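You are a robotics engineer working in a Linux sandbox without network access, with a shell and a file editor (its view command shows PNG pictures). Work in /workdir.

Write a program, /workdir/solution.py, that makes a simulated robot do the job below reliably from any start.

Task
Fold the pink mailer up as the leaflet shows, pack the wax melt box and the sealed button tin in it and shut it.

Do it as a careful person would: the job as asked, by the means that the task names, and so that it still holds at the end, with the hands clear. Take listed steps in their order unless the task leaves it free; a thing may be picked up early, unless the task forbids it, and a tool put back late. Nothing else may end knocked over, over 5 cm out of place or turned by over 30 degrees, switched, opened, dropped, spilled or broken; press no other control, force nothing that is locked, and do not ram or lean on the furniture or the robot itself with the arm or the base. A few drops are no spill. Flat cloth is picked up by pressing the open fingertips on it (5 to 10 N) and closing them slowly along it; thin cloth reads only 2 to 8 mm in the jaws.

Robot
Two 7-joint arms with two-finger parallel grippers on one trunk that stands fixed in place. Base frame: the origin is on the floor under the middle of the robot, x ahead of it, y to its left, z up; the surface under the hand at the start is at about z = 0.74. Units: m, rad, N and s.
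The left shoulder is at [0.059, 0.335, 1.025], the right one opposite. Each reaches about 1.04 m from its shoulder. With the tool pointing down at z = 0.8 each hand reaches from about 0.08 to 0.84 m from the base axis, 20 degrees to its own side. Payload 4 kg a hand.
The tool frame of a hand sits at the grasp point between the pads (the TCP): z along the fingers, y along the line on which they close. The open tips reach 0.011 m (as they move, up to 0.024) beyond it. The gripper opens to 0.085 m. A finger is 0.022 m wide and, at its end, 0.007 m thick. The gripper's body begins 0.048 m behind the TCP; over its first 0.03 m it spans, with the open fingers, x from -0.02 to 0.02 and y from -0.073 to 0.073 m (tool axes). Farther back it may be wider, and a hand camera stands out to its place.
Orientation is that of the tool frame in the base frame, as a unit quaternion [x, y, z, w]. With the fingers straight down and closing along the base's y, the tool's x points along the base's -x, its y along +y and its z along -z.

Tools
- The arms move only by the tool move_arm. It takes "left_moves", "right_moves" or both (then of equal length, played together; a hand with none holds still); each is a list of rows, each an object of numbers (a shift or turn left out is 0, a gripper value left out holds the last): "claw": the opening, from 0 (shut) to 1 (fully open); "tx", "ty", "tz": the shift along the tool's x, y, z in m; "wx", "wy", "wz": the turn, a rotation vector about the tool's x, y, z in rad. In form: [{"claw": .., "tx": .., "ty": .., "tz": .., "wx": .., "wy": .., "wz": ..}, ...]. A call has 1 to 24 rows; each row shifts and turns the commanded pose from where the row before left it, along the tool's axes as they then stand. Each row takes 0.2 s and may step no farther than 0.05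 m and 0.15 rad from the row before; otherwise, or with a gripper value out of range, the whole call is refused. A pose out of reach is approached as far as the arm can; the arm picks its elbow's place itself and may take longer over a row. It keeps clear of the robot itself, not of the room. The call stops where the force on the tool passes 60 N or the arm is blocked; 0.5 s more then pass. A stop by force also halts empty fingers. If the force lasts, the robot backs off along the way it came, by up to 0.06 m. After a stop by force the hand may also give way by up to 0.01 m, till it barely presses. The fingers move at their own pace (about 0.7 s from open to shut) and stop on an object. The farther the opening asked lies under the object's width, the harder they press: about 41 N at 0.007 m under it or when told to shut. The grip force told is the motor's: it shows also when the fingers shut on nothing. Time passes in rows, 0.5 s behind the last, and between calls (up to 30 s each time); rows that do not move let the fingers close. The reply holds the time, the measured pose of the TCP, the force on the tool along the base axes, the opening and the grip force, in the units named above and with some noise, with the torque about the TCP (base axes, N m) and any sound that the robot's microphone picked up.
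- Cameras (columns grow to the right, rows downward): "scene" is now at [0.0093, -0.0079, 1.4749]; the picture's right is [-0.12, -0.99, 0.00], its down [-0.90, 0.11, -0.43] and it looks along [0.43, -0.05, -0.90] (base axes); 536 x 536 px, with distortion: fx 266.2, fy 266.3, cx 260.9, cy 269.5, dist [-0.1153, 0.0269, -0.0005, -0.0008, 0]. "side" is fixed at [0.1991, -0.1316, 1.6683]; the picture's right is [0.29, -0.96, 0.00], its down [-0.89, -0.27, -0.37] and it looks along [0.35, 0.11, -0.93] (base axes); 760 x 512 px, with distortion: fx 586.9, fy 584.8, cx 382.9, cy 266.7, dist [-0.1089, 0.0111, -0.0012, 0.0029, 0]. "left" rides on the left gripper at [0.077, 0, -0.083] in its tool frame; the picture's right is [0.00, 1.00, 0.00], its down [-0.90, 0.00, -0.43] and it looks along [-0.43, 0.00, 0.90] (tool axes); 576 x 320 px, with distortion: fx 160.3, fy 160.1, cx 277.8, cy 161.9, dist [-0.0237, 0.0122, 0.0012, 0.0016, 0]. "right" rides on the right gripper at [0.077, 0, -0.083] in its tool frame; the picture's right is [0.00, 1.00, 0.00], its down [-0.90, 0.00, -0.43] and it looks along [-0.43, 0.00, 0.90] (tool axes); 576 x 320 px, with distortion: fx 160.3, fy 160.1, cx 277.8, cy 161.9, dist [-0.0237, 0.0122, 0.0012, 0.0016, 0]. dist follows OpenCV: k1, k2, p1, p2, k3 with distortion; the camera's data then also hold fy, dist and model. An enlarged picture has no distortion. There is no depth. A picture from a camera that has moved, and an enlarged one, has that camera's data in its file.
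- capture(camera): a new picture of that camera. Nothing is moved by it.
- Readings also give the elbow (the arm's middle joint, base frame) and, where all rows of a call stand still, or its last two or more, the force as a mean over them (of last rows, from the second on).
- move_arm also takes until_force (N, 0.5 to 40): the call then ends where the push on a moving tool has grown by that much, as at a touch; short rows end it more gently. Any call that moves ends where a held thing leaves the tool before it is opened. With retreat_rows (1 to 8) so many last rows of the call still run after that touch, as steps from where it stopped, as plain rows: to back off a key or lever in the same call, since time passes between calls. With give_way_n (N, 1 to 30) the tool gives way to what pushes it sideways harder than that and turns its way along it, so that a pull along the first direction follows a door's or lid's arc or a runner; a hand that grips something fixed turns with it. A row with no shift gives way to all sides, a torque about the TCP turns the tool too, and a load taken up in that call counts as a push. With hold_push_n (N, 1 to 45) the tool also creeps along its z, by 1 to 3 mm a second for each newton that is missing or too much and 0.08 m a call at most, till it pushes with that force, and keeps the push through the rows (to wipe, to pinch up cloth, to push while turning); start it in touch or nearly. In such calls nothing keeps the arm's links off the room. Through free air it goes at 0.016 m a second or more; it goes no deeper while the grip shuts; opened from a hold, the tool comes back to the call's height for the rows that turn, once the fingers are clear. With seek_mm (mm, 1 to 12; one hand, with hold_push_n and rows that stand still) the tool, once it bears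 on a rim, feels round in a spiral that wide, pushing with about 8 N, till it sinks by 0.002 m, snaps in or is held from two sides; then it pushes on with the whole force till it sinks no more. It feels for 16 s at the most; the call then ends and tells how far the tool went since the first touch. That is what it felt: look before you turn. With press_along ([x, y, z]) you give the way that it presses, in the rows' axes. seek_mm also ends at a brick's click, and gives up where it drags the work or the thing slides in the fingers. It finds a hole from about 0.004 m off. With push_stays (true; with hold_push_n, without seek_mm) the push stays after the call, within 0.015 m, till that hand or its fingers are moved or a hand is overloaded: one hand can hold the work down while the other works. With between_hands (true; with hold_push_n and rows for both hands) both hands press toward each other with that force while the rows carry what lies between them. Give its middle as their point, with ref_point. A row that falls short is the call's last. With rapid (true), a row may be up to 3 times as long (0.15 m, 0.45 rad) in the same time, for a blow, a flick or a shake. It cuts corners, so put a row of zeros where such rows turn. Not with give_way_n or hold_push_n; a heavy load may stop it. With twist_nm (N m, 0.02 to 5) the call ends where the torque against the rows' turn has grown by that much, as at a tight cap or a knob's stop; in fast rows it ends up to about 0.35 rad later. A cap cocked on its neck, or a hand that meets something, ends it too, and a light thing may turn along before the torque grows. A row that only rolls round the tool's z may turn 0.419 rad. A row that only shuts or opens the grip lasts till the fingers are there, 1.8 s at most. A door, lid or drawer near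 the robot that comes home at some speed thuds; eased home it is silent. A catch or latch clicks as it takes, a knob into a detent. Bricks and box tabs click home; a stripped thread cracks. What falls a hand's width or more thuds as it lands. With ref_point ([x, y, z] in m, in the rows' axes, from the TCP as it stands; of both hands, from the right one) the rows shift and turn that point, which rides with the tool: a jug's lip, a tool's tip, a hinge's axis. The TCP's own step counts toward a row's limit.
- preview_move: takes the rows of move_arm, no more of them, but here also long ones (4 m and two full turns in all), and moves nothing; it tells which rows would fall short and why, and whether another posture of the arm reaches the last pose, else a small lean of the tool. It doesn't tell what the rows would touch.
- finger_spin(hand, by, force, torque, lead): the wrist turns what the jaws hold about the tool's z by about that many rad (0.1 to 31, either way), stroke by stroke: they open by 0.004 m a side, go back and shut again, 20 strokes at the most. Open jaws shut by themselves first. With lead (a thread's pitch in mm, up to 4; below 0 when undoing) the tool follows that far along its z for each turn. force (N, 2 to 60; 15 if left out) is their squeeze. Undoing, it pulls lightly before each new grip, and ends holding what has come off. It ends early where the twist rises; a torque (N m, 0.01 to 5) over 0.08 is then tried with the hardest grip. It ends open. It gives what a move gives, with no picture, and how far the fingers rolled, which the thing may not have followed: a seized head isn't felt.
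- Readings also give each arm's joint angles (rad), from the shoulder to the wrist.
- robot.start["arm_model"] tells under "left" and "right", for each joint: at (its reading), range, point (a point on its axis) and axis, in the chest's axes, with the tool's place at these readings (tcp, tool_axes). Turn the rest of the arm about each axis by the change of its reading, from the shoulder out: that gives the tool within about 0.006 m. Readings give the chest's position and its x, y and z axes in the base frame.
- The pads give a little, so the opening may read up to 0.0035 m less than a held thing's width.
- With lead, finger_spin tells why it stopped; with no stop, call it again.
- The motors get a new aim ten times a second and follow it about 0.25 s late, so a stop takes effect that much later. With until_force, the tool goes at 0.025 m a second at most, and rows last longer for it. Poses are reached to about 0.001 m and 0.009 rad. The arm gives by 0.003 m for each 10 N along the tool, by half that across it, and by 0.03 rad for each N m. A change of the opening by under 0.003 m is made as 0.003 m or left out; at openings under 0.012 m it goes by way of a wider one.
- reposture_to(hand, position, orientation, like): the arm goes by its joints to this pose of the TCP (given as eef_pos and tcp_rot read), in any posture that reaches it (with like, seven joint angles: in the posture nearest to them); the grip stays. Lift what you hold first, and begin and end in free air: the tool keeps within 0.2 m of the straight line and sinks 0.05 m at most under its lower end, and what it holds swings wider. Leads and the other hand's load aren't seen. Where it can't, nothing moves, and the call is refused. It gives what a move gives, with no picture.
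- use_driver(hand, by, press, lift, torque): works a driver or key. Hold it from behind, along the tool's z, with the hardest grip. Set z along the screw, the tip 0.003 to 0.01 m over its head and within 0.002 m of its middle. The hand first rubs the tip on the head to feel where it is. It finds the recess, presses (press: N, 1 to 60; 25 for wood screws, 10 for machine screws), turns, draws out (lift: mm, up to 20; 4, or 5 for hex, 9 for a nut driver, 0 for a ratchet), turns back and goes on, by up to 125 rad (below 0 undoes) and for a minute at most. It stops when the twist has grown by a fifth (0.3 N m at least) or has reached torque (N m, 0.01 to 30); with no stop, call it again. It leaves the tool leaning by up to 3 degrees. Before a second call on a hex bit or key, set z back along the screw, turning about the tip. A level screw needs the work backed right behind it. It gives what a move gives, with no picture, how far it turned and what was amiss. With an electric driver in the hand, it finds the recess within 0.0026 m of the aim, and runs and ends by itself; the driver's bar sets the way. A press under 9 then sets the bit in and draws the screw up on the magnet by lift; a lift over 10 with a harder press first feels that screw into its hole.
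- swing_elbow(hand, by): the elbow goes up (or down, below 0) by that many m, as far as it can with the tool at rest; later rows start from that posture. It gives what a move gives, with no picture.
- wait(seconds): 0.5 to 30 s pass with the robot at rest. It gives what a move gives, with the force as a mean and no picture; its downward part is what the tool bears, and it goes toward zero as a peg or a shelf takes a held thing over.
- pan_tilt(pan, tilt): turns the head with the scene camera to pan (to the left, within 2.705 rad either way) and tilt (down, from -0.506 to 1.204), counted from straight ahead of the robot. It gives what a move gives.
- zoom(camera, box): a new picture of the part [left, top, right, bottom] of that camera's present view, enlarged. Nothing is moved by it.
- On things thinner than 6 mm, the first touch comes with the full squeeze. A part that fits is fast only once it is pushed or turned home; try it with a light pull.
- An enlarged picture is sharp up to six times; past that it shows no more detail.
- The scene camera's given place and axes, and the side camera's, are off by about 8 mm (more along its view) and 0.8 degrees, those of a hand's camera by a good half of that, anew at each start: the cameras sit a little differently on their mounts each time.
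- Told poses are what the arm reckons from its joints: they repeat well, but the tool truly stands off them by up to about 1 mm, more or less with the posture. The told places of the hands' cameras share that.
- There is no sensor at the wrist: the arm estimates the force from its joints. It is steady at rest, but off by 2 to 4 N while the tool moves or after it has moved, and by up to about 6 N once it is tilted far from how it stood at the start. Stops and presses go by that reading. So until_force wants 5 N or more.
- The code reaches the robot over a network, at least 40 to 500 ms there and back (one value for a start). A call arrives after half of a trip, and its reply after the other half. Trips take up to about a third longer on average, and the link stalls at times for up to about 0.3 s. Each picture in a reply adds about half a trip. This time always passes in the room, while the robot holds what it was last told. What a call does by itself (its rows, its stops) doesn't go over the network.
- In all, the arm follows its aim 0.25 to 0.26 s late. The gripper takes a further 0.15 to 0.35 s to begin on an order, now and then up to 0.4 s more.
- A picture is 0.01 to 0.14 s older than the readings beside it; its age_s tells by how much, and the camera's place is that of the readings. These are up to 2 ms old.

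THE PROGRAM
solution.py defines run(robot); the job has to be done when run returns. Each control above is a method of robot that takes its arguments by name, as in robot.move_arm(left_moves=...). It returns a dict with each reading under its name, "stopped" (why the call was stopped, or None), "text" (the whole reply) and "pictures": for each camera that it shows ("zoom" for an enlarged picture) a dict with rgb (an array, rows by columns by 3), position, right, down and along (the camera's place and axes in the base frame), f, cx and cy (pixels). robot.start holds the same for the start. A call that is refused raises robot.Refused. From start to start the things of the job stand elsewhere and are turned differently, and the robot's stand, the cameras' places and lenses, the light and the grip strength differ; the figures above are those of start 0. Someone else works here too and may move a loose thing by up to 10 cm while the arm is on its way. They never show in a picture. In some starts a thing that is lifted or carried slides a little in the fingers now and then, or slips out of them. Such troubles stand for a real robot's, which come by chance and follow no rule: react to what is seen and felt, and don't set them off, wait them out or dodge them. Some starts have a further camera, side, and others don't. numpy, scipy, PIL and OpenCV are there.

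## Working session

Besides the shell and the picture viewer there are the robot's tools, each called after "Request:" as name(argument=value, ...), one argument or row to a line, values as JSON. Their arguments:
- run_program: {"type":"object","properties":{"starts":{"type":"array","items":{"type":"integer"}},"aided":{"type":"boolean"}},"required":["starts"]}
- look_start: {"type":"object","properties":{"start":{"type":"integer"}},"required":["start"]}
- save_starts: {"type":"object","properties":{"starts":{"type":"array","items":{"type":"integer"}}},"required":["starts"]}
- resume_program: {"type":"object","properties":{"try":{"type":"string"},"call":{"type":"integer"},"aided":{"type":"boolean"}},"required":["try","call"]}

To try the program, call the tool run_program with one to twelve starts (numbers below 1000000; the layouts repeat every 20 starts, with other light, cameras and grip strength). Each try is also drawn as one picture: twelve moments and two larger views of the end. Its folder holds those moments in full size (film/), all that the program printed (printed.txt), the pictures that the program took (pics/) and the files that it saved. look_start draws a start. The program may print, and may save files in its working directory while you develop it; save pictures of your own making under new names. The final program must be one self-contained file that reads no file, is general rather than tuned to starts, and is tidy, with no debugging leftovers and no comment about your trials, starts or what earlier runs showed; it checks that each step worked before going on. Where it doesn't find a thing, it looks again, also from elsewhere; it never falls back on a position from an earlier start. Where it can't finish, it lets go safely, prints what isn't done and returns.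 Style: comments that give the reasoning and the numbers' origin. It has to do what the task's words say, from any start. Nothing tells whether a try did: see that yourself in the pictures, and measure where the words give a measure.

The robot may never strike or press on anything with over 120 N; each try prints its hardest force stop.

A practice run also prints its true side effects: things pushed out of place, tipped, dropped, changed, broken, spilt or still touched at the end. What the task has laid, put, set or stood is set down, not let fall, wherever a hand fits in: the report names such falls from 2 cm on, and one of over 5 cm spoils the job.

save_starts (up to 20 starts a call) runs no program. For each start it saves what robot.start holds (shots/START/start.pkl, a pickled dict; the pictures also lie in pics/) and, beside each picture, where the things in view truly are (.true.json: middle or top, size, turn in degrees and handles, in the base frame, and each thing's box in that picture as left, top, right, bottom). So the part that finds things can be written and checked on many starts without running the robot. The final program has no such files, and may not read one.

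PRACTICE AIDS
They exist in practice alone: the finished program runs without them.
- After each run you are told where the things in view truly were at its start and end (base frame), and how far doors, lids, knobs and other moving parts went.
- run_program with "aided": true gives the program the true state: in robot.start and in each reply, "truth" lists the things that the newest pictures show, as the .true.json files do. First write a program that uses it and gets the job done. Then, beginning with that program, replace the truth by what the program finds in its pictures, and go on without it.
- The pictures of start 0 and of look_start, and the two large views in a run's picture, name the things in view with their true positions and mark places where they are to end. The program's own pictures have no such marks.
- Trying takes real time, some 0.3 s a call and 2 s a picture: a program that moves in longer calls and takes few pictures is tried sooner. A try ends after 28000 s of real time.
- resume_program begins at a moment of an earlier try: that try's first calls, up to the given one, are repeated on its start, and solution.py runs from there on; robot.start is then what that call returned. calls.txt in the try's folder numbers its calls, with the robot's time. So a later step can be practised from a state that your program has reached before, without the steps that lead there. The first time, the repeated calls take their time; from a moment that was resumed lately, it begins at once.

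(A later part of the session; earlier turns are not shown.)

Request:
run_program(
  starts=[0,2,3,4,8,9,11,14,15,17,18,19],
  aided=true,
)

```text
start 0: the program ran to its end; ended at 923 s after 415 calls; force stops 2, the hardest at 66 N; side effects: none; picture: runs/046_start0/film.png
truly, at the start (base frame, m): pink mailer middle [0.445, -0.039, 0.741], turned -104.0 degrees; wax melt box middle [0.638, 0.145, 0.748], turned -112.0 degrees; pink mailer inside top [0.449, -0.04, 0.743], turned -104.0 degrees; sealed button tin middle [0.599, -0.323, 0.748], turned -141.0 degrees; pink mailer right back ear middle [0.5, -0.168, 0.741], turned to 0.0 degrees (shut 90.0, open 0.0); pink mailer right inner wall middle [0.399, -0.231, 0.741], turned to 0.0 degrees (shut 90.0, open 0.0); pink mailer right wall top middle [0.407, -0.196, 0.741], turned to 0.0 degrees (shut 90.0, open 0.0); pink mailer right outer wall middle [0.416, -0.161, 0.741], turned to -0.0 degrees (shut 90.0, open 0.0); pink mailer right lid wing middle [0.584, -0.181, 0.741], turned to 0.0 degrees (shut 90.0, open 0.0); pink mailer right front ear middle [0.338, -0.129, 0.741], turned to -0.0 degrees (shut 90.0, open 0.0); pink mailer back wall middle [0.528, -0.059, 0.741], turned to -0.0 degrees (shut 90.0, open 0.0); pink mailer left inner wall middle [0.492, 0.153, 0.741], turned to 0.0 degrees (shut 90.0, open 0.0); pink mailer left wall top middle [0.484, 0.118, 0.741], turned to 0.0 degrees (shut 90.0, open 0.0); pink mailer left front ear middle [0.391, 0.091, 0.741], turned to -0.0 degrees (shut 90.0, open 0.0); pink mailer lid middle [0.609, -0.079, 0.741], turned to -0.0 degrees (shut 90.0, open 0.0); pink mailer left outer wall middle [0.475, 0.084, 0.741], turned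 to -0.0 degrees (shut 90.0, open 0.0)
truly, at the end (base frame, m): pink mailer middle [0.388, -0.005, 0.742], turned -120.0 degrees; wax melt box middle [0.409, 0.031, 0.752], turned 151.0 degrees; pink mailer inside top [0.392, -0.007, 0.743], turned -120.0 degrees; sealed button tin middle [0.354, -0.011, 0.752], turned -147.0 degrees; pink viola blotter middle [0.346, 0.362, 0.754], turned -90.0 degrees; corrugated card layer middle [0.429, 0.362, 0.754], turned -90.0 degrees; ribbed drying rack middle [0.47, 0.362, 0.746], turned -90.0 degrees; blue daisy blotter middle [0.512, 0.362, 0.754], turned -90.0 degrees; pink mailer right lid wing middle [0.37, -0.095, 0.857], turned to 77.5 degrees (shut 90.0, open 0.0); corrugated card layer middle [0.595, 0.362, 0.754], turned -90.0 degrees; flower press base middle [0.492, 0.57, 0.772], turned -90.0 degrees; brass wing nut middle [0.598, 0.498, 0.757], turned -90.0 degrees; pink mailer right wall top middle [0.344, -0.084, 0.806], turned to 94.9 degrees (shut 90.0, open 0.0); pink mailer left lid wing middle [0.486, 0.061, 0.857], turned to -2.0 degrees (shut 90.0, open 0.0); pink mailer tuck flap middle [0.408, -0.016, 0.912], turned to 82.9 degrees (shut 90.0, open 0.0); pink mailer right back ear middle [0.369, -0.098, 0.772], turned to 89.5 degrees (shut 90.0, open 0.0)
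truly, parts that move: pink mailer right back ear turns from 90 (shut) to 0 (open) degrees: 0 at the start, -68.1 to 169.1 on the way, 89.5 at the end; pink mailer right inner wall turns from 90 (shut) to 0 (open) degrees: 0 at the start, 0 to 99.3 on the way, 84.5 at the end; pink mailer right wall top turns from 90 (shut) to 0 (open) degrees: 0 at the start, 0 to 99.4 on the way, 94.9 at the end; pink mailer right outer wall turns from 90 (shut) to 0 (open) degrees: -0 at the start, -0 to 90.4 on the way, 89.6 at the end; pink mailer right lid wing turns from 90 (shut) to 0 (open) degrees: 0 at the start, -6.2 to 172 on the way, 77.5 at the end; pink mailer right front ear turns from 90 (shut) to 0 (open) degrees: -0 at the start, -5.1 to 167.9 on the way, 89.5 at the end; pink mailer back wall turns from 90 (shut) to 0 (open) degrees: -0 at the start, -0.4 to 159.2 on the way, 90.8 at the end; pink mailer left inner wall turns from 90 (shut) to 0 (open) degrees: 0 at the start, 0 to 99.6 on the way, 85.3 at the end
fold the left wing: the left wing has not stayed folded
shut the lid: stopped in row 2 (right hand): the force on the tool passed its limit at 66 N (the readings are from after the stop); the commanded pose is now the measured one
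shut the lid: stopped in row 19 (right hand): the arm was blocked; the commanded pose is now the measured one
shut the lid: stopped in row 2 (right hand): the force on the tool passed its limit at 65 N (the readings are from after the stop); the commanded pose is now the measured one
shut the lid: a pose is out of reach
Not done: shut the lid

start 2: the program ran to its end; ended at 757 s after 360 calls; force stops 0; side effects: none; picture: runs/046_start2/film.png
truly, at the start (base frame, m): pink mailer middle [0.449, 0.051, 0.741], turned -105.0 degrees; wax melt box middle [0.614, 0.274, 0.748], turned 165.0 degrees; pink mailer inside top [0.453, 0.05, 0.743], turned -105.0 degrees; sealed button tin middle [0.666, -0.204, 0.748], turned -160.0 degrees; pink mailer left inner wall middle [0.502, 0.241, 0.741], turned to 0.0 degrees (shut 90.0, open 0.0); pink mailer left wall top middle [0.492, 0.207, 0.741], turned to 0.0 degrees (shut 90.0, open 0.0); pink mailer left outer wall middle [0.483, 0.172, 0.741], turned to -0.0 degrees (shut 90.0, open 0.0); pink mailer left front ear middle [0.399, 0.182, 0.741], turned to -0.0 degrees (shut 90.0, open 0.0); pink mailer left back ear middle [0.56, 0.138, 0.741], turned to 0.0 degrees (shut 90.0, open 0.0); pink mailer right wall top middle [0.406, -0.105, 0.741], turned to 0.0 degrees (shut 90.0, open 0.0); pink mailer right inner wall middle [0.397, -0.139, 0.741], turned to 0.0 degrees (shut 90.0, open 0.0); pink mailer right outer wall middle [0.416, -0.07, 0.741], turned to -0.0 degrees (shut 90.0, open 0.0); pink mailer right back ear middle [0.5, -0.08, 0.741], turned to 0.0 degrees (shut 90.0, open 0.0); pink mailer right front ear middle [0.339, -0.036, 0.741], turned to -0.0 degrees (shut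 90.0, open 0.0); pink mailer left lid wing middle [0.64, 0.108, 0.741], turned to 0.0 degrees (shut 90.0, open 0.0); pink mailer right lid wing middle [0.583, -0.096, 0.741], turned to 0.0 degrees (shut 90.0, open 0.0)
truly, at the end (base frame, m): pink mailer middle [0.456, 0.003, 0.741], turned -89.0 degrees; wax melt box middle [0.453, 0.046, 0.751], turned 3.0 degrees; pink mailer inside top [0.46, 0.003, 0.743], turned -89.0 degrees; sealed button tin middle [0.458, -0.016, 0.751], turned -140.0 degrees; pink viola blotter middle [0.396, 0.512, 0.754], turned -90.0 degrees; corrugated card layer middle [0.479, 0.512, 0.754], turned -90.0 degrees; ribbed drying rack middle [0.521, 0.512, 0.746], turned -90.0 degrees; blue daisy blotter middle [0.562, 0.512, 0.754], turned -90.0 degrees; pink mailer left wall top middle [0.454, 0.093, 0.806], turned to 93.8 degrees (shut 90.0, open 0.0); pink mailer right wall top middle [0.458, -0.087, 0.807], turned to 82.8 degrees (shut 90.0, open 0.0); brass v letter middle [0.64, -0.427, 0.754], turned -90.0 degrees; brass k letter middle [0.64, -0.477, 0.754], turned -90.0 degrees; pink mailer left front ear middle [0.424, 0.092, 0.773], turned to 89.5 degrees (shut 90.0, open 0.0); pink mailer left outer wall middle [0.454, 0.096, 0.774], turned to 89.6 degrees (shut 90.0, open 0.0); pink mailer right front ear middle [0.429, -0.088, 0.773], turned to 89.5 degrees (shut 90.0, open 0.0); pink mailer left lid wing middle [0.456, 0.084, 0.78], turned to 90.6 degrees (shut 90.0, open 0.0)
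truly, parts that move: pink mailer left inner wall turns from 90 (shut) to 0 (open) degrees: 0 at the start, 0 to 99.8 on the way, 85.6 at the end; pink mailer left wall top turns from 90 (shut) to 0 (open) degrees: 0 at the start, 0 to 99.2 on the way, 93.8 at the end; pink mailer left outer wall turns from 90 (shut) to 0 (open) degrees: -0 at the start, -0 to 90.4 on the way, 89.6 at the end; pink mailer left front ear turns from 90 (shut) to 0 (open) degrees: -0 at the start, -5.9 to 169.4 on the way, 89.5 at the end; pink mailer left back ear turns from 90 (shut) to 0 (open) degrees: 0 at the start, -38.6 to 168.2 on the way, 89.5 at the end; pink mailer right wall top turns from 90 (shut) to 0 (open) degrees: 0 at the start, 0 to 99.4 on the way, 82.8 at the end; pink mailer right inner wall turns from 90 (shut) to 0 (open) degrees: 0 at the start, 0 to 100 on the way, 96.5 at the end; pink mailer right outer wall turns from 90 (shut) to 0 (open) degrees: -0 at the start, -0 to 90.4 on the way, 89.6 at the end
shut the lid: the lid has not stayed shut
done

start 3: the program ran to its end; ended at 1023 s after 489 calls; force stops 2, the hardest at 79 N; side effects: none; picture: runs/046_start3/film.png
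truly, at the start (base frame, m): pink mailer middle [0.534, -0.122, 0.741], turned -59.0 degrees; wax melt box middle [0.531, 0.214, 0.748], turned -172.0 degrees; pink mailer inside top [0.537, -0.12, 0.743], turned -59.0 degrees; sealed button tin middle [0.631, -0.386, 0.748], turned 19.0 degrees; pink mailer right front ear middle [0.52, -0.262, 0.741], turned to -0.0 degrees (shut 90.0, open 0.0); pink mailer right inner wall middle [0.635, -0.291, 0.741], turned to 0.0 degrees (shut 90.0, open 0.0); pink mailer right wall top middle [0.617, -0.261, 0.741], turned to 0.0 degrees (shut 90.0, open 0.0); pink mailer right outer wall middle [0.599, -0.23, 0.741], turned to -0.0 degrees (shut 90.0, open 0.0); pink mailer left inner wall middle [0.432, 0.047, 0.741], turned to 0.0 degrees (shut 90.0, open 0.0); pink mailer left back ear middle [0.547, 0.018, 0.741], turned to 0.0 degrees (shut 90.0, open 0.0); pink mailer left lid wing middle [0.623, 0.055, 0.741], turned to 0.0 degrees (shut 90.0, open 0.0); brass v letter middle [0.64, -0.577, 0.754], turned -90.0 degrees; pink mailer left wall top middle [0.45, 0.017, 0.741], turned to 0.0 degrees (shut 90.0, open 0.0); pink mailer left outer wall middle [0.469, -0.014, 0.741], turned to -0.0 degrees (shut 90.0, open 0.0); pink mailer front wall middle [0.461, -0.166, 0.741], turned to 0.0 degrees (shut 90.0, open 0.0); corrugated card layer middle [0.479, 0.362, 0.754], turned -90.0 degrees
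truly, at the end (base frame, m): pink mailer middle [0.41, -0.003, 0.741], turned -125.0 degrees; wax melt box middle [0.433, 0.034, 0.751], turned -36.0 degrees; pink mailer inside top [0.413, -0.006, 0.743], turned -125.0 degrees; sealed button tin middle [0.405, 0.002, 0.751], turned 7.0 degrees; pink viola blotter middle [0.396, 0.362, 0.754], turned -90.0 degrees; corrugated card layer middle [0.479, 0.362, 0.754], turned -90.0 degrees; ribbed drying rack middle [0.521, 0.362, 0.746], turned -90.0 degrees; blue daisy blotter middle [0.562, 0.362, 0.754], turned -90.0 degrees; pink mailer left lid wing middle [0.48, 0.076, 0.839], turned to -18.5 degrees (shut 90.0, open 0.0); flower press base middle [0.542, 0.57, 0.772], turned -90.0 degrees; pink mailer right wall top middle [0.359, -0.077, 0.806], turned to 94.0 degrees (shut 90.0, open 0.0); corrugated card layer middle [0.645, 0.362, 0.754], turned -90.0 degrees; pink mailer right lid wing middle [0.36, -0.068, 0.812], turned to 91.0 degrees (shut 90.0, open 0.0); pink mailer right back ear middle [0.382, -0.094, 0.772], turned to 89.5 degrees (shut 90.0, open 0.0); pink mailer left wall top middle [0.462, 0.071, 0.806], turned to 93.5 degrees (shut 90.0, open 0.0); pink mailer left front ear middle [0.437, 0.088, 0.773], turned to 89.5 degrees (shut 90.0, open 0.0)
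truly, parts that move: pink mailer right front ear turns from 90 (shut) to 0 (open) degrees: -0 at the start, -3.6 to 165 on the way, 89.5 at the end; pink mailer right inner wall turns from 90 (shut) to 0 (open) degrees: 0 at the start, 0 to 101.3 on the way, 85.4 at the end; pink mailer right wall top turns from 90 (shut) to 0 (open) degrees: 0 at the start, 0 to 99.3 on the way, 94 at the end; pink mailer right outer wall turns from 90 (shut) to 0 (open) degrees: -0 at the start, -0 to 90.4 on the way, 89.6 at the end; pink mailer left inner wall turns from 90 (shut) to 0 (open) degrees: 0 at the start, -0.2 to 110 on the way, 85.8 at the end; pink mailer left back ear turns from 90 (shut) to 0 (open) degrees: 0 at the start, -38.1 to 172 on the way, 89.5 at the end; pink mailer left lid wing turns from 90 (shut) to 0 (open) degrees: 0 at the start, -42.5 to 19.5 on the way, -18.5 at the end; pink mailer left wall top turns from 90 (shut) to 0 (open) degrees: 0 at the start, -0.1 to 98.7 on the way, 93.5 at the end
fold the left ears: an ear has not stayed in
fold the left wing: the left wing has not stayed folded
fold the left wing: the left wing has not stayed folded
shut the lid: stopped in row 2 (right hand): the force on the tool passed its limit at 67 N (the readings are from after the stop); the commanded pose is now the measured one
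shut the lid: stopped in row 20 (right hand): the force on the tool passed its limit at 79 N (the readings are from after the stop); the commanded pose is now the measured one
shut the lid: a pose is out of reach
shut the lid: a pose is out of reach
Not done: shut the lid

start 4: the program ran to its end; ended at 894 s after 435 calls; force stops 0; side effects: none; picture: runs/046_start4/film.png
truly, at the start (base frame, m): pink mailer middle [0.476, 0.083, 0.741], turned -75.0 degrees; wax melt box middle [0.698, 0.323, 0.748], turned 172.0 degrees; pink mailer inside top [0.48, 0.084, 0.743], turned -75.0 degrees; sealed button tin middle [0.749, -0.236, 0.748], turned -143.0 degrees; pink mailer left inner wall middle [0.423, 0.273, 0.741], turned to 0.0 degrees (shut 90.0, open 0.0); corrugated card layer middle [0.479, 0.462, 0.754], turned -90.0 degrees; pink mailer left wall top middle [0.433, 0.239, 0.741], turned to 0.0 degrees (shut 90.0, open 0.0); ribbed drying rack middle [0.521, 0.462, 0.746], turned -90.0 degrees; blue daisy blotter middle [0.562, 0.462, 0.754], turned -90.0 degrees; pink mailer left back ear middle [0.526, 0.214, 0.741], turned to 0.0 degrees (shut 90.0, open 0.0); pink viola blotter middle [0.396, 0.462, 0.754], turned -90.0 degrees; pink mailer left outer wall middle [0.442, 0.204, 0.741], turned to -0.0 degrees (shut 90.0, open 0.0); brass k letter middle [0.64, -0.527, 0.754], turned -90.0 degrees; pink mailer left lid wing middle [0.61, 0.229, 0.741], turned to 0.0 degrees (shut 90.0, open 0.0); corrugated card layer middle [0.645, 0.462, 0.754], turned -90.0 degrees; brass v letter middle [0.64, -0.477, 0.754], turned -90.0 degrees
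truly, at the end (base frame, m): pink mailer middle [0.474, 0.007, 0.742], turned -79.0 degrees; wax melt box middle [0.466, 0.047, 0.752], turned 11.0 degrees; pink mailer inside top [0.478, 0.008, 0.743], turned -79.0 degrees; sealed button tin middle [0.475, -0.013, 0.752], turned -112.0 degrees; pink viola blotter middle [0.396, 0.462, 0.754], turned -90.0 degrees; corrugated card layer middle [0.479, 0.462, 0.754], turned -90.0 degrees; ribbed drying rack middle [0.521, 0.462, 0.746], turned -90.0 degrees; blue daisy blotter middle [0.562, 0.462, 0.754], turned -90.0 degrees; pink mailer left wall top middle [0.457, 0.096, 0.806], turned to 94.9 degrees (shut 90.0, open 0.0); pink mailer left lid wing middle [0.455, 0.086, 0.817], turned to 92.5 degrees (shut 90.0, open 0.0); pink mailer right lid wing middle [0.485, -0.073, 0.817], turned to 91.2 degrees (shut 90.0, open 0.0); pink mailer left outer wall middle [0.456, 0.099, 0.774], turned to 89.6 degrees (shut 90.0, open 0.0); pink mailer right wall top middle [0.491, -0.081, 0.807], turned to 81.6 degrees (shut 90.0, open 0.0); brass v letter middle [0.64, -0.477, 0.754], turned -90.0 degrees; corrugated card layer middle [0.645, 0.462, 0.754], turned -90.0 degrees; pink mailer left front ear middle [0.428, 0.09, 0.772], turned to 89.5 degrees (shut 90.0, open 0.0)
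truly, parts that move: pink mailer left inner wall turns from 90 (shut) to 0 (open) degrees: 0 at the start, 0 to 109.5 on the way, 84.5 at the end; pink mailer left wall top turns from 90 (shut) to 0 (open) degrees: 0 at the start, 0 to 94.9 on the way, 94.9 at the end; pink mailer left back ear turns from 90 (shut) to 0 (open) degrees: 0 at the start, -29.2 to 168.8 on the way, 89.5 at the end; pink mailer left outer wall turns from 90 (shut) to 0 (open) degrees: -0 at the start, -1.8 to 90.4 on the way, 89.6 at the end; pink mailer left lid wing turns from 90 (shut) to 0 (open) degrees: 0 at the start, 0 to 172 on the way, 92.5 at the end; pink mailer left front ear turns from 90 (shut) to 0 (open) degrees: -0 at the start, -5.3 to 167.3 on the way, 89.5 at the end; pink mailer back wall turns from 90 (shut) to 0 (open) degrees: -0 at the start, -0.4 to 155.6 on the way, 91.2 at the end; pink mailer right wall top turns from 90 (shut) to 0 (open) degrees: 0 at the start, 0 to 99.3 on the way, 81.6 at the end
shut the lid: the lid has not stayed shut
shut the lid: the lid has not stayed shut
shut the lid: the lid has not stayed shut
shut the lid: the lid has not stayed shut
Not done: shut the lid

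start 8: the program ran to its end; ended at 708 s after 335 calls; force stops 0; side effects: none; picture: runs/046_start8/film.png
truly, at the start (base frame, m): pink mailer middle [0.386, 0.097, 0.741], turned -95.0 degrees; wax melt box middle [0.577, 0.315, 0.748], turned 28.0 degrees; pink mailer inside top [0.39, 0.096, 0.743], turned -95.0 degrees; sealed button tin middle [0.571, -0.136, 0.748], turned -112.0 degrees; pink mailer right inner wall middle [0.371, -0.1, 0.741], turned to 0.0 degrees (shut 90.0, open 0.0); pink mailer right wall top middle [0.373, -0.065, 0.741], turned to 0.0 degrees (shut 90.0, open 0.0); pink mailer right back ear middle [0.461, -0.023, 0.741], turned to 0.0 degrees (shut 90.0, open 0.0); pink mailer right outer wall middle [0.376, -0.029, 0.741], turned to -0.0 degrees (shut 90.0, open 0.0); pink mailer right lid wing middle [0.546, -0.022, 0.741], turned to 0.0 degrees (shut 90.0, open 0.0); pink mailer left inner wall middle [0.402, 0.293, 0.741], turned to 0.0 degrees (shut 90.0, open 0.0); pink mailer left wall top middle [0.4, 0.258, 0.741], turned to 0.0 degrees (shut 90.0, open 0.0); pink mailer left back ear middle [0.479, 0.203, 0.741], turned to 0.0 degrees (shut 90.0, open 0.0); pink mailer left outer wall middle [0.397, 0.222, 0.741], turned to -0.0 degrees (shut 90.0, open 0.0); pink mailer right front ear middle [0.294, -0.009, 0.741], turned to -0.0 degrees (shut 90.0, open 0.0); pink mailer left lid wing middle [0.563, 0.189, 0.741], turned to 0.0 degrees (shut 90.0, open 0.0); pink mailer back wall middle [0.471, 0.09, 0.741], turned to -0.0 degrees (shut 90.0, open 0.0)
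truly, at the end (base frame, m): pink mailer middle [0.452, 0.001, 0.742], turned -89.0 degrees; wax melt box middle [0.45, 0.044, 0.752], turned 2.0 degrees; pink mailer inside top [0.456, 0.001, 0.743], turned -89.0 degrees; sealed button tin middle [0.451, -0.019, 0.751], turned -116.0 degrees; corrugated card layer middle [0.379, 0.512, 0.754], turned -90.0 degrees; ribbed drying rack middle [0.42, 0.512, 0.746], turned -90.0 degrees; blue daisy blotter middle [0.462, 0.512, 0.754], turned -90.0 degrees; brass v letter middle [0.54, -0.427, 0.754], turned -90.0 degrees; pink viola blotter middle [0.296, 0.512, 0.754], turned -90.0 degrees; brass k letter middle [0.54, -0.477, 0.754], turned -90.0 degrees; corrugated card layer middle [0.545, 0.512, 0.754], turned -90.0 degrees; brass diamond ornament middle [0.606, -0.427, 0.754], turned -90.0 degrees; brass e letter middle [0.606, -0.477, 0.754], turned -90.0 degrees; pink mailer left wall top middle [0.451, 0.091, 0.806], turned to 94.9 degrees (shut 90.0, open 0.0); pink mailer right wall top middle [0.453, -0.089, 0.807], turned to 80.7 degrees (shut 90.0, open 0.0); green type tray middle [0.625, -0.452, 0.744], turned -90.0 degrees
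truly, parts that move: pink mailer right inner wall turns from 90 (shut) to 0 (open) degrees: 0 at the start, -0.1 to 105 on the way, 98.6 at the end; pink mailer right wall top turns from 90 (shut) to 0 (open) degrees: 0 at the start, -0.1 to 99.3 on the way, 80.7 at the end; pink mailer right back ear turns from 90 (shut) to 0 (open) degrees: 0 at the start, -65 to 167 on the way, 89.5 at the end; pink mailer right outer wall turns from 90 (shut) to 0 (open) degrees: -0 at the start, -0.1 to 90.4 on the way, 89.6 at the end; pink mailer right lid wing turns from 90 (shut) to 0 (open) degrees: 0 at the start, -7.5 to 172 on the way, 91.4 at the end; pink mailer left inner wall turns from 90 (shut) to 0 (open) degrees: 0 at the start, 0 to 102.3 on the way, 85.5 at the end; pink mailer left wall top turns from 90 (shut) to 0 (open) degrees: 0 at the start, 0 to 98.6 on the way, 94.9 at the end; pink mailer left back ear turns from 90 (shut) to 0 (open) degrees: 0 at the start, -34.8 to 169.2 on the way, 89.5 at the end
done

start 9: the program ran to its end; ended at 704 s after 374 calls; force stops 0; side effects: none; picture: runs/046_start9/film.png
truly, at the start (base frame, m): pink mailer middle [0.468, -0.027, 0.741], turned 39.0 degrees; wax melt box middle [0.608, 0.234, 0.748], turned 159.0 degrees; pink mailer inside top [0.465, -0.024, 0.743], turned 39.0 degrees; sealed button tin middle [0.584, -0.243, 0.748], turned -40.0 degrees; pink mailer right lid wing middle [0.443, 0.17, 0.741], turned to 0.0 degrees (shut 90.0, open 0.0); pink mailer right back ear middle [0.503, 0.109, 0.741], turned to 0.0 degrees (shut 90.0, open 0.0); pink mailer left front ear middle [0.433, -0.163, 0.741], turned to -0.0 degrees (shut 90.0, open 0.0); pink mailer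 front wall middle [0.522, -0.093, 0.741], turned to 0.0 degrees (shut 90.0, open 0.0); pink mailer right wall top middle [0.593, 0.076, 0.741], turned to 0.0 degrees (shut 90.0, open 0.0); pink mailer right inner wall middle [0.621, 0.098, 0.741], turned to 0.0 degrees (shut 90.0, open 0.0); pink mailer right outer wall middle [0.566, 0.053, 0.741], turned to -0.0 degrees (shut 90.0, open 0.0); pink mailer lid middle [0.361, 0.103, 0.741], turned to -0.0 degrees (shut 90.0, open 0.0); pink mailer tuck flap middle [0.311, 0.165, 0.741], turned to -0.0 degrees (shut 90.0, open 0.0); pink mailer left outer wall middle [0.37, -0.107, 0.741], turned to -0.0 degrees (shut 90.0, open 0.0); pink mailer back wall middle [0.414, 0.039, 0.741], turned to -0.0 degrees (shut 90.0, open 0.0); pink mailer left wall top middle [0.343, -0.13, 0.741], turned to 0.0 degrees (shut 90.0, open 0.0)
truly, at the end (base frame, m): pink mailer middle [0.451, 0.002, 0.741], turned -89.0 degrees; wax melt box middle [0.446, 0.045, 0.751], turned 2.0 degrees; pink mailer inside top [0.455, 0.002, 0.743], turned -89.0 degrees; sealed button tin middle [0.45, -0.017, 0.751], turned -33.0 degrees; corrugated card layer middle [0.379, 0.462, 0.754], turned -90.0 degrees; ribbed drying rack middle [0.42, 0.462, 0.746], turned -90.0 degrees; blue daisy blotter middle [0.462, 0.462, 0.754], turned -90.0 degrees; pink viola blotter middle [0.296, 0.462, 0.754], turned -90.0 degrees; corrugated card layer middle [0.545, 0.462, 0.754], turned -90.0 degrees; brass v letter middle [0.54, -0.477, 0.754], turned -90.0 degrees; brass k letter middle [0.54, -0.527, 0.754], turned -90.0 degrees; brass diamond ornament middle [0.606, -0.477, 0.754], turned -90.0 degrees; pink mailer left wall top middle [0.45,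 0.092, 0.806], turned to 92.9 degrees (shut 90.0, open 0.0); pink mailer right wall top middle [0.452, -0.088, 0.807], turned to 80.3 degrees (shut 90.0, open 0.0); brass e letter middle [0.606, -0.527, 0.754], turned -90.0 degrees; brass wing nut middle [0.548, 0.598, 0.757], turned -90.0 degrees
truly, parts that move: pink mailer right lid wing turns from 90 (shut) to 0 (open) degrees: 0 at the start, -9.3 to 172 on the way, 93.6 at the end; pink mailer right back ear turns from 90 (shut) to 0 (open) degrees: 0 at the start, -69.9 to 169.2 on the way, 89.5 at the end; pink mailer left front ear turns from 90 (shut) to 0 (open) degrees: -0 at the start, -5 to 171.2 on the way, 89.5 at the end; pink mailer front wall turns from 90 (shut) to 0 (open) degrees: 0 at the start, 0 to 137.3 on the way, 89.2 at the end; pink mailer right wall top turns from 90 (shut) to 0 (open) degrees: 0 at the start, 0 to 99.5 on the way, 80.3 at the end; pink mailer right inner wall turns from 90 (shut) to 0 (open) degrees: 0 at the start, 0 to 109.6 on the way, 99 at the end; pink mailer right outer wall turns from 90 (shut) to 0 (open) degrees: -0 at the start, -0 to 90.4 on the way, 89.7 at the end; pink mailer lid turns from 90 (shut) to 0 (open) degrees: -0 at the start, -59.2 to 91.4 on the way, 91.4 at the end
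done

start 11: the program ran to its end; ended at 735 s after 379 calls; force stops 0; side effects: none; picture: runs/046_start11/film.png
truly, at the start (base frame, m): pink mailer middle [0.416, 0.026, 0.741], turned -70.0 degrees; wax melt box middle [0.667, 0.277, 0.748], turned 98.0 degrees; pink mailer inside top [0.42, 0.028, 0.743], turned -70.0 degrees; sealed button tin middle [0.635, -0.232, 0.748], turned -180.0 degrees; pink mailer right wall top middle [0.47, -0.126, 0.741], turned to 0.0 degrees (shut 90.0, open 0.0); pink mailer right inner wall middle [0.482, -0.159, 0.741], turned to 0.0 degrees (shut 90.0, open 0.0); pink mailer right outer wall middle [0.458, -0.092, 0.741], turned to -0.0 degrees (shut 90.0, open 0.0); pink mailer right front ear middle [0.375, -0.108, 0.741], turned to -0.0 degrees (shut 90.0, open 0.0); pink mailer left lid wing middle [0.539, 0.183, 0.741], turned to 0.0 degrees (shut 90.0, open 0.0); pink mailer left back ear middle [0.457, 0.161, 0.741], turned to 0.0 degrees (shut 90.0, open 0.0); pink mailer right back ear middle [0.533, -0.052, 0.741], turned to 0.0 degrees (shut 90.0, open 0.0); pink mailer left inner wall middle [0.35, 0.212, 0.741], turned to 0.0 degrees (shut 90.0, open 0.0); pink mailer left wall top middle [0.362, 0.179, 0.741], turned to 0.0 degrees (shut 90.0, open 0.0); pink mailer left outer wall middle [0.374, 0.145, 0.741], turned to -0.0 degrees (shut 90.0, open 0.0); pink mailer front wall middle [0.336, -0.002, 0.741], turned to 0.0 degrees (shut 90.0, open 0.0); pink mailer lid middle [0.575, 0.083, 0.741], turned to -0.0 degrees (shut 90.0, open 0.0)
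truly, at the end (base frame, m): pink mailer middle [0.454, -0.001, 0.741], turned -89.0 degrees; wax melt box middle [0.453, 0.041, 0.751], turned 3.0 degrees; pink mailer inside top [0.458, -0.001, 0.743], turned -89.0 degrees; sealed button tin middle [0.453, -0.02, 0.751], turned -159.0 degrees; pink viola blotter middle [0.346, 0.462, 0.754], turned -90.0 degrees; corrugated card layer middle [0.429, 0.462, 0.754], turned -90.0 degrees; ribbed drying rack middle [0.471, 0.462, 0.746], turned -90.0 degrees; blue daisy blotter middle [0.512, 0.462, 0.754], turned -90.0 degrees; pink mailer left lid wing middle [0.498, 0.106, 0.857], turned to 3.8 degrees (shut 90.0, open 0.0); pink mailer right lid wing middle [0.48, -0.088, 0.856], turned to 74.9 degrees (shut 90.0, open 0.0); brass v letter middle [0.59, -0.477, 0.754], turned -90.0 degrees; corrugated card layer middle [0.595, 0.462, 0.754], turned -90.0 degrees; pink mailer right wall top middle [0.455, -0.091, 0.807], turned to 83.8 degrees (shut 90.0, open 0.0); pink mailer left wall top middle [0.452, 0.089, 0.807], turned to 81.4 degrees (shut 90.0, open 0.0); brass k letter middle [0.59, -0.527, 0.754], turned -90.0 degrees; pink mailer right front ear middle [0.426, -0.091, 0.773], turned to 89.5 degrees (shut 90.0, open 0.0)
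truly, parts that move: pink mailer right wall top turns from 90 (shut) to 0 (open) degrees: 0 at the start, 0 to 99.4 on the way, 83.8 at the end; pink mailer right inner wall turns from 90 (shut) to 0 (open) degrees: 0 at the start, 0 to 100.5 on the way, 95.6 at the end; pink mailer right outer wall turns from 90 (shut) to 0 (open) degrees: -0 at the start, -0 to 90.4 on the way, 89.6 at the end; pink mailer right front ear turns from 90 (shut) to 0 (open) degrees: -0 at the start, -5.4 to 170.1 on the way, 89.5 at the end; pink mailer left lid wing turns from 90 (shut) to 0 (open) degrees: 0 at the start, 0 to 7.9 on the way, 3.8 at the end; pink mailer left back ear turns from 90 (shut) to 0 (open) degrees: 0 at the start, -31.4 to 168.6 on the way, 89.5 at the end; pink mailer right back ear turns from 90 (shut) to 0 (open) degrees: 0 at the start, -63.3 to 167.3 on the way, 89.5 at the end; pink mailer left inner wall turns from 90 (shut) to 0 (open) degrees: 0 at the start, 0 to 107.9 on the way, 97.9 at the end
fold the left wing: the left wing has not stayed folded
fold the left wing: the left wing has not stayed folded
fold the left wing: the left wing has not stayed folded
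fold the left wing: the left wing has not stayed folded
Not done: fold the left wing

start 14: the program ran to its end; ended at 815 s after 392 calls; force stops 0; side effects: none; picture: runs/046_start14/film.png
truly, at the start (base frame, m): pink mailer middle [0.467, 0.028, 0.741], turned -98.0 degrees; wax melt box middle [0.659, 0.204, 0.748], turned 14.0 degrees; pink mailer inside top [0.471, 0.027, 0.743], turned -98.0 degrees; sealed button tin middle [0.675, -0.217, 0.748], turned 119.0 degrees; pink mailer right inner wall middle [0.442, -0.168, 0.741], turned to 0.0 degrees (shut 90.0, open 0.0); pink mailer right wall top middle [0.446, -0.133, 0.741], turned to 0.0 degrees (shut 90.0, open 0.0); pink mailer left inner wall middle [0.493, 0.223, 0.741], turned to 0.0 degrees (shut 90.0, open 0.0); pink mailer right outer wall middle [0.451, -0.097, 0.741], turned to -0.0 degrees (shut 90.0, open 0.0); pink mailer left wall top middle [0.489, 0.188, 0.741], turned to 0.0 degrees (shut 90.0, open 0.0); pink mailer right back ear middle [0.535, -0.096, 0.741], turned to 0.0 degrees (shut 90.0, open 0.0); corrugated card layer middle [0.479, 0.412, 0.754], turned -90.0 degrees; pink mailer left outer wall middle [0.484, 0.152, 0.741], turned to -0.0 degrees (shut 90.0, open 0.0); pink viola blotter middle [0.396, 0.412, 0.754], turned -90.0 degrees; pink mailer left front ear middle [0.399, 0.151, 0.741], turned to -0.0 degrees (shut 90.0, open 0.0); ribbed drying rack middle [0.521, 0.412, 0.746], turned -90.0 degrees; pink mailer right lid wing middle [0.62, -0.1, 0.741], turned to 0.0 degrees (shut 90.0, open 0.0)
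truly, at the end (base frame, m): pink mailer middle [0.46, -0.001, 0.741], turned -91.0 degrees; wax melt box middle [0.46, 0.041, 0.751], turned 180.0 degrees; pink mailer inside top [0.464, -0.001, 0.743], turned -91.0 degrees; sealed button tin middle [0.461, -0.02, 0.751], turned 138.0 degrees; pink viola blotter middle [0.396, 0.412, 0.754], turned -90.0 degrees; corrugated card layer middle [0.479, 0.412, 0.754], turned -90.0 degrees; ribbed drying rack middle [0.521, 0.412, 0.746], turned -90.0 degrees; blue daisy blotter middle [0.562, 0.412, 0.754], turned -90.0 degrees; pink mailer right lid wing middle [0.505, -0.107, 0.857], turned to 5.2 degrees (shut 90.0, open 0.0); pink mailer left lid wing middle [0.511, 0.104, 0.857], turned to 1.0 degrees (shut 90.0, open 0.0); pink mailer right wall top middle [0.458, -0.091, 0.807], turned to 82.8 degrees (shut 90.0, open 0.0); pink mailer left wall top middle [0.462, 0.089, 0.807], turned to 82.2 degrees (shut 90.0, open 0.0); corrugated card layer middle [0.645, 0.412, 0.754], turned -90.0 degrees; pink mailer right front ear middle [0.429, -0.09, 0.773], turned to 89.5 degrees (shut 90.0, open 0.0); pink mailer right outer wall middle [0.458, -0.094, 0.774], turned to 89.6 degrees (shut 90.0, open 0.0); pink mailer left front ear middle [0.433, 0.09, 0.773], turned to 89.5 degrees (shut 90.0, open 0.0)
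truly, parts that move: pink mailer right inner wall turns from 90 (shut) to 0 (open) degrees: 0 at the start, 0 to 99.8 on the way, 96.6 at the end; pink mailer right wall top turns from 90 (shut) to 0 (open) degrees: 0 at the start, 0 to 99.5 on the way, 82.8 at the end; pink mailer left inner wall turns from 90 (shut) to 0 (open) degrees: 0 at the start, 0 to 99.8 on the way, 97.1 at the end; pink mailer right outer wall turns from 90 (shut) to 0 (open) degrees: -0 at the start, -0 to 90.4 on the way, 89.6 at the end; pink mailer left wall top turns from 90 (shut) to 0 (open) degrees: 0 at the start, 0 to 96.3 on the way, 82.2 at the end; pink mailer right back ear turns from 90 (shut) to 0 (open) degrees: 0 at the start, -58.5 to 172 on the way, 89.5 at the end; pink mailer left outer wall turns from 90 (shut) to 0 (open) degrees: -0 at the start, -0 to 90.4 on the way, 89.6 at the end; pink mailer left front ear turns from 90 (shut) to 0 (open) degrees: -0 at the start, -3.4 to 168.1 on the way, 89.5 at the end
pack the wax melt box: it slipped out of the fingers
fold the left wing: the left wing has not stayed folded
fold the left wing: the left wing has not stayed folded
fold the left wing: the left wing has not stayed folded
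fold the left wing: the left wing has not stayed folded
Not done: fold the left wing

start 15: the program ran to its end; ended at 807 s after 334 calls; force stops 0; side effects: none; picture: runs/046_start15/film.png
truly, at the start (base frame, m): pink mailer middle [0.528, 0.031, 0.741], turned -115.0 degrees; wax melt box middle [0.72, 0.203, 0.748], turned -75.0 degrees; pink mailer inside top [0.532, 0.03, 0.743], turned -115.0 degrees; sealed button tin middle [0.621, -0.288, 0.748], turned 56.0 degrees; pink mailer left front ear middle [0.5, 0.169, 0.741], turned to -0.0 degrees (shut 90.0, open 0.0); pink mailer left wall top middle [0.597, 0.178, 0.741], turned to 0.0 degrees (shut 90.0, open 0.0); pink mailer left outer wall middle [0.582, 0.145, 0.741], turned to -0.0 degrees (shut 90.0, open 0.0); pink mailer left inner wall middle [0.612, 0.21, 0.741], turned to 0.0 degrees (shut 90.0, open 0.0); pink mailer right inner wall middle [0.444, -0.147, 0.741], turned to 0.0 degrees (shut 90.0, open 0.0); pink mailer right wall top middle [0.459, -0.115, 0.741], turned to 0.0 degrees (shut 90.0, open 0.0); corrugated card layer middle [0.479, 0.362, 0.754], turned -90.0 degrees; pink mailer right outer wall middle [0.475, -0.083, 0.741], turned to -0.0 degrees (shut 90.0, open 0.0); blue daisy blotter middle [0.562, 0.362, 0.754], turned -90.0 degrees; ribbed drying rack middle [0.521, 0.362, 0.746], turned -90.0 degrees; pink mailer front wall middle [0.451, 0.067, 0.741], turned to 0.0 degrees (shut 90.0, open 0.0); pink viola blotter middle [0.396, 0.362, 0.754], turned -90.0 degrees
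truly, at the end (base frame, m): pink mailer middle [0.45, 0.001, 0.741], turned -90.0 degrees; wax melt box middle [0.451, 0.035, 0.751], turned -180.0 degrees; pink mailer inside top [0.454, 0.001, 0.743], turned -90.0 degrees; sealed button tin middle [0.451, -0.018, 0.751], turned 87.0 degrees; pink viola blotter middle [0.396, 0.362, 0.754], turned -90.0 degrees; corrugated card layer middle [0.479, 0.362, 0.754], turned -90.0 degrees; ribbed drying rack middle [0.521, 0.362, 0.746], turned -90.0 degrees; blue daisy blotter middle [0.562, 0.362, 0.754], turned -90.0 degrees; pink mailer left wall top middle [0.449, 0.092, 0.806], turned to 93.9 degrees (shut 90.0, open 0.0); pink mailer right wall top middle [0.451, -0.089, 0.807], turned to 80.5 degrees (shut 90.0, open 0.0); flower press base middle [0.542, 0.57, 0.772], turned -90.0 degrees; corrugated card layer middle [0.645, 0.362, 0.754], turned -90.0 degrees; pink mailer left front ear middle [0.42, 0.091, 0.773], turned to 89.5 degrees (shut 90.0, open 0.0); pink mailer left outer wall middle [0.449, 0.095, 0.774], turned to 89.6 degrees (shut 90.0, open 0.0); pink mailer right front ear middle [0.421, -0.089, 0.773], turned to 89.5 degrees (shut 90.0, open 0.0); pink mailer right outer wall middle [0.451, -0.092, 0.774], turned to 89.6 degrees (shut 90.0, open 0.0)
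truly, parts that move: pink mailer left front ear turns from 90 (shut) to 0 (open) degrees: -0 at the start, -2.1 to 166.9 on the way, 89.5 at the end; pink mailer left wall top turns from 90 (shut) to 0 (open) degrees: 0 at the start, 0 to 99.2 on the way, 93.9 at the end; pink mailer left outer wall turns from 90 (shut) to 0 (open) degrees: -0 at the start, -2.8 to 90.4 on the way, 89.6 at the end; pink mailer left inner wall turns from 90 (shut) to 0 (open) degrees: 0 at the start, 0 to 110 on the way, 85.5 at the end; pink mailer right inner wall turns from 90 (shut) to 0 (open) degrees: 0 at the start, 0 to 110.3 on the way, 98.8 at the end; pink mailer right wall top turns from 90 (shut) to 0 (open) degrees: 0 at the start, 0 to 99.4 on the way, 80.5 at the end; pink mailer right outer wall turns from 90 (shut) to 0 (open) degrees: -0 at the start, -0 to 90.4 on the way, 89.6 at the end; pink mailer front wall turns from 90 (shut) to 0 (open) degrees: 0 at the start, 0 to 135.5 on the way, 89.3 at the end
pack the button tin: the button tin has been moved
done

start 17: the program ran to its end; ended at 915 s after 462 calls; force stops 1, the hardest at 64 N; side effects: none; picture: runs/046_start17/film.png
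truly, at the start (base frame, m): pink mailer middle [0.437, 0.087, 0.741], turned -67.0 degrees; wax melt box middle [0.661, 0.339, 0.748], turned -176.0 degrees; pink mailer inside top [0.441, 0.088, 0.743], turned -67.0 degrees; sealed button tin middle [0.482, -0.255, 0.748], turned -166.0 degrees; pink mailer right inner wall middle [0.513, -0.095, 0.741], turned to 0.0 degrees (shut 90.0, open 0.0); pink mailer right wall top middle [0.5, -0.062, 0.741], turned to 0.0 degrees (shut 90.0, open 0.0); pink mailer right outer wall middle [0.486, -0.029, 0.741], turned to -0.0 degrees (shut 90.0, open 0.0); pink mailer right front ear middle [0.404, -0.05, 0.741], turned to -0.0 degrees (shut 90.0, open 0.0); pink mailer right back ear middle [0.558, 0.015, 0.741], turned to 0.0 degrees (shut 90.0, open 0.0); pink mailer left back ear middle [0.47, 0.224, 0.741], turned to 0.0 degrees (shut 90.0, open 0.0); pink mailer right lid wing middle [0.633, 0.055, 0.741], turned to 0.0 degrees (shut 90.0, open 0.0); pink mailer left lid wing middle [0.551, 0.25, 0.741], turned to 0.0 degrees (shut 90.0, open 0.0); pink mailer left wall top middle [0.374, 0.236, 0.741], turned to 0.0 degrees (shut 90.0, open 0.0); pink mailer left inner wall middle [0.36, 0.269, 0.741], turned to 0.0 degrees (shut 90.0, open 0.0); pink mailer left outer wall middle [0.388, 0.203, 0.741], turned to -0.0 degrees (shut 90.0, open 0.0); pink mailer front wall middle [0.359, 0.054, 0.741], turned to -0.0 degrees (shut 90.0, open 0.0)
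truly, at the end (base frame, m): pink mailer middle [0.457, -0.002, 0.742], turned -110.0 degrees; wax melt box middle [0.479, 0.048, 0.752], turned -22.0 degrees; pink mailer inside top [0.461, -0.004, 0.743], turned -110.0 degrees; sealed button tin middle [0.463, -0.017, 0.752], turned -175.0 degrees; pink viola blotter middle [0.396, 0.512, 0.754], turned -90.0 degrees; corrugated card layer middle [0.479, 0.512, 0.754], turned -90.0 degrees; ribbed drying rack middle [0.521, 0.512, 0.746], turned -90.0 degrees; blue daisy blotter middle [0.562, 0.512, 0.754], turned -90.0 degrees; pink mailer left lid wing middle [0.507, 0.092, 0.842], turned to 4.1 degrees (shut 90.0, open 0.0); pink mailer right lid wing middle [0.428, -0.078, 0.826], turned to 92.2 degrees (shut 90.0, open 0.0); pink mailer right wall top middle [0.426, -0.087, 0.806], turned to 93.6 degrees (shut 90.0, open 0.0); brass v letter middle [0.64, -0.427, 0.754], turned -90.0 degrees; pink mailer left wall top middle [0.488, 0.082, 0.806], turned to 94.9 degrees (shut 90.0, open 0.0); brass k letter middle [0.64, -0.477, 0.754], turned -90.0 degrees; pink mailer right outer wall middle [0.425, -0.09, 0.774], turned to 89.6 degrees (shut 90.0, open 0.0); pink mailer right back ear middle [0.454, -0.097, 0.772], turned to 89.5 degrees (shut 90.0, open 0.0)
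truly, parts that move: pink mailer right inner wall turns from 90 (shut) to 0 (open) degrees: 0 at the start, 0 to 109.8 on the way, 85.7 at the end; pink mailer right wall top turns from 90 (shut) to 0 (open) degrees: 0 at the start, 0 to 99.4 on the way, 93.6 at the end; pink mailer right outer wall turns from 90 (shut) to 0 (open) degrees: -0 at the start, -0 to 90.4 on the way, 89.6 at the end; pink mailer right front ear turns from 90 (shut) to 0 (open) degrees: -0 at the start, -3 to 167.3 on the way, 89.5 at the end; pink mailer right back ear turns from 90 (shut) to 0 (open) degrees: 0 at the start, -70.5 to 171.3 on the way, 89.5 at the end; pink mailer left back ear turns from 90 (shut) to 0 (open) degrees: 0 at the start, -38.5 to 168.5 on the way, 89.5 at the end; pink mailer right lid wing turns from 90 (shut) to 0 (open) degrees: 0 at the start, -8.7 to 172 on the way, 92.2 at the end; pink mailer left lid wing turns from 90 (shut) to 0 (open) degrees: 0 at the start, -21 to 62.9 on the way, 4.1 at the end
fold the left wing: the left wing has not stayed folded
shut the lid: stopped in row 2 (right hand): the force on the tool passed its limit at 64 N (the readings are from after the stop); the commanded pose is now the measured one
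shut the lid: the lid has not stayed shut
shut the lid: the lid has not stayed shut
shut the lid: the lid has not stayed shut
Not done: shut the lid

start 18: the program ran to its end; ended at 774 s after 333 calls; force stops 0; side effects: none; picture: runs/046_start18/film.png
truly, at the start (base frame, m): pink mailer middle [0.457, 0.015, 0.741], turned -83.0 degrees; wax melt box middle [0.66, 0.242, 0.748], turned -19.0 degrees; pink mailer inside top [0.461, 0.015, 0.743], turned -83.0 degrees; sealed button tin middle [0.617, -0.223, 0.748], turned -36.0 degrees; pink mailer right inner wall middle [0.482, -0.181, 0.741], turned to 0.0 degrees (shut 90.0, open 0.0); pink mailer right wall top middle [0.477, -0.146, 0.741], turned to 0.0 degrees (shut 90.0, open 0.0); pink mailer right outer wall middle [0.473, -0.11, 0.741], turned to -0.0 degrees (shut 90.0, open 0.0); pink mailer right back ear middle [0.554, -0.087, 0.741], turned to 0.0 degrees (shut 90.0, open 0.0); pink mailer left inner wall middle [0.432, 0.21, 0.741], turned to 0.0 degrees (shut 90.0, open 0.0); pink mailer left wall top middle [0.436, 0.175, 0.741], turned to 0.0 degrees (shut 90.0, open 0.0); pink mailer left outer wall middle [0.441, 0.139, 0.741], turned to -0.0 degrees (shut 90.0, open 0.0); pink mailer right front ear middle [0.388, -0.108, 0.741], turned to -0.0 degrees (shut 90.0, open 0.0); pink mailer left back ear middle [0.525, 0.137, 0.741], turned to 0.0 degrees (shut 90.0, open 0.0); pink mailer right lid wing middle [0.637, -0.069, 0.741], turned to 0.0 degrees (shut 90.0, open 0.0); blue daisy blotter middle [0.512, 0.412, 0.754], turned -90.0 degrees; corrugated card layer middle [0.429, 0.412, 0.754], turned -90.0 degrees
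truly, at the end (base frame, m): pink mailer middle [0.459, 0.002, 0.742], turned -90.0 degrees; wax melt box middle [0.459, 0.044, 0.752], turned -179.0 degrees; pink mailer inside top [0.463, 0.002, 0.743], turned -90.0 degrees; sealed button tin middle [0.459, -0.017, 0.752], turned -17.0 degrees; pink viola blotter middle [0.346, 0.412, 0.754], turned -90.0 degrees; corrugated card layer middle [0.429, 0.412, 0.754], turned -90.0 degrees; ribbed drying rack middle [0.471, 0.412, 0.746], turned -90.0 degrees; blue daisy blotter middle [0.512, 0.412, 0.754], turned -90.0 degrees; corrugated card layer middle [0.595, 0.412, 0.754], turned -90.0 degrees; pink mailer left wall top middle [0.459, 0.093, 0.806], turned to 95.0 degrees (shut 90.0, open 0.0); brass v letter middle [0.59, -0.527, 0.754], turned -90.0 degrees; pink mailer right wall top middle [0.459, -0.088, 0.807], turned to 80.1 degrees (shut 90.0, open 0.0); flower press base middle [0.492, 0.62, 0.772], turned -90.0 degrees; brass wing nut middle [0.598, 0.548, 0.757], turned -90.0 degrees; pink mailer left front ear middle [0.429, 0.092, 0.773], turned to 89.5 degrees (shut 90.0, open 0.0); pink mailer left outer wall middle [0.459, 0.096, 0.774], turned to 89.6 degrees (shut 90.0, open 0.0)
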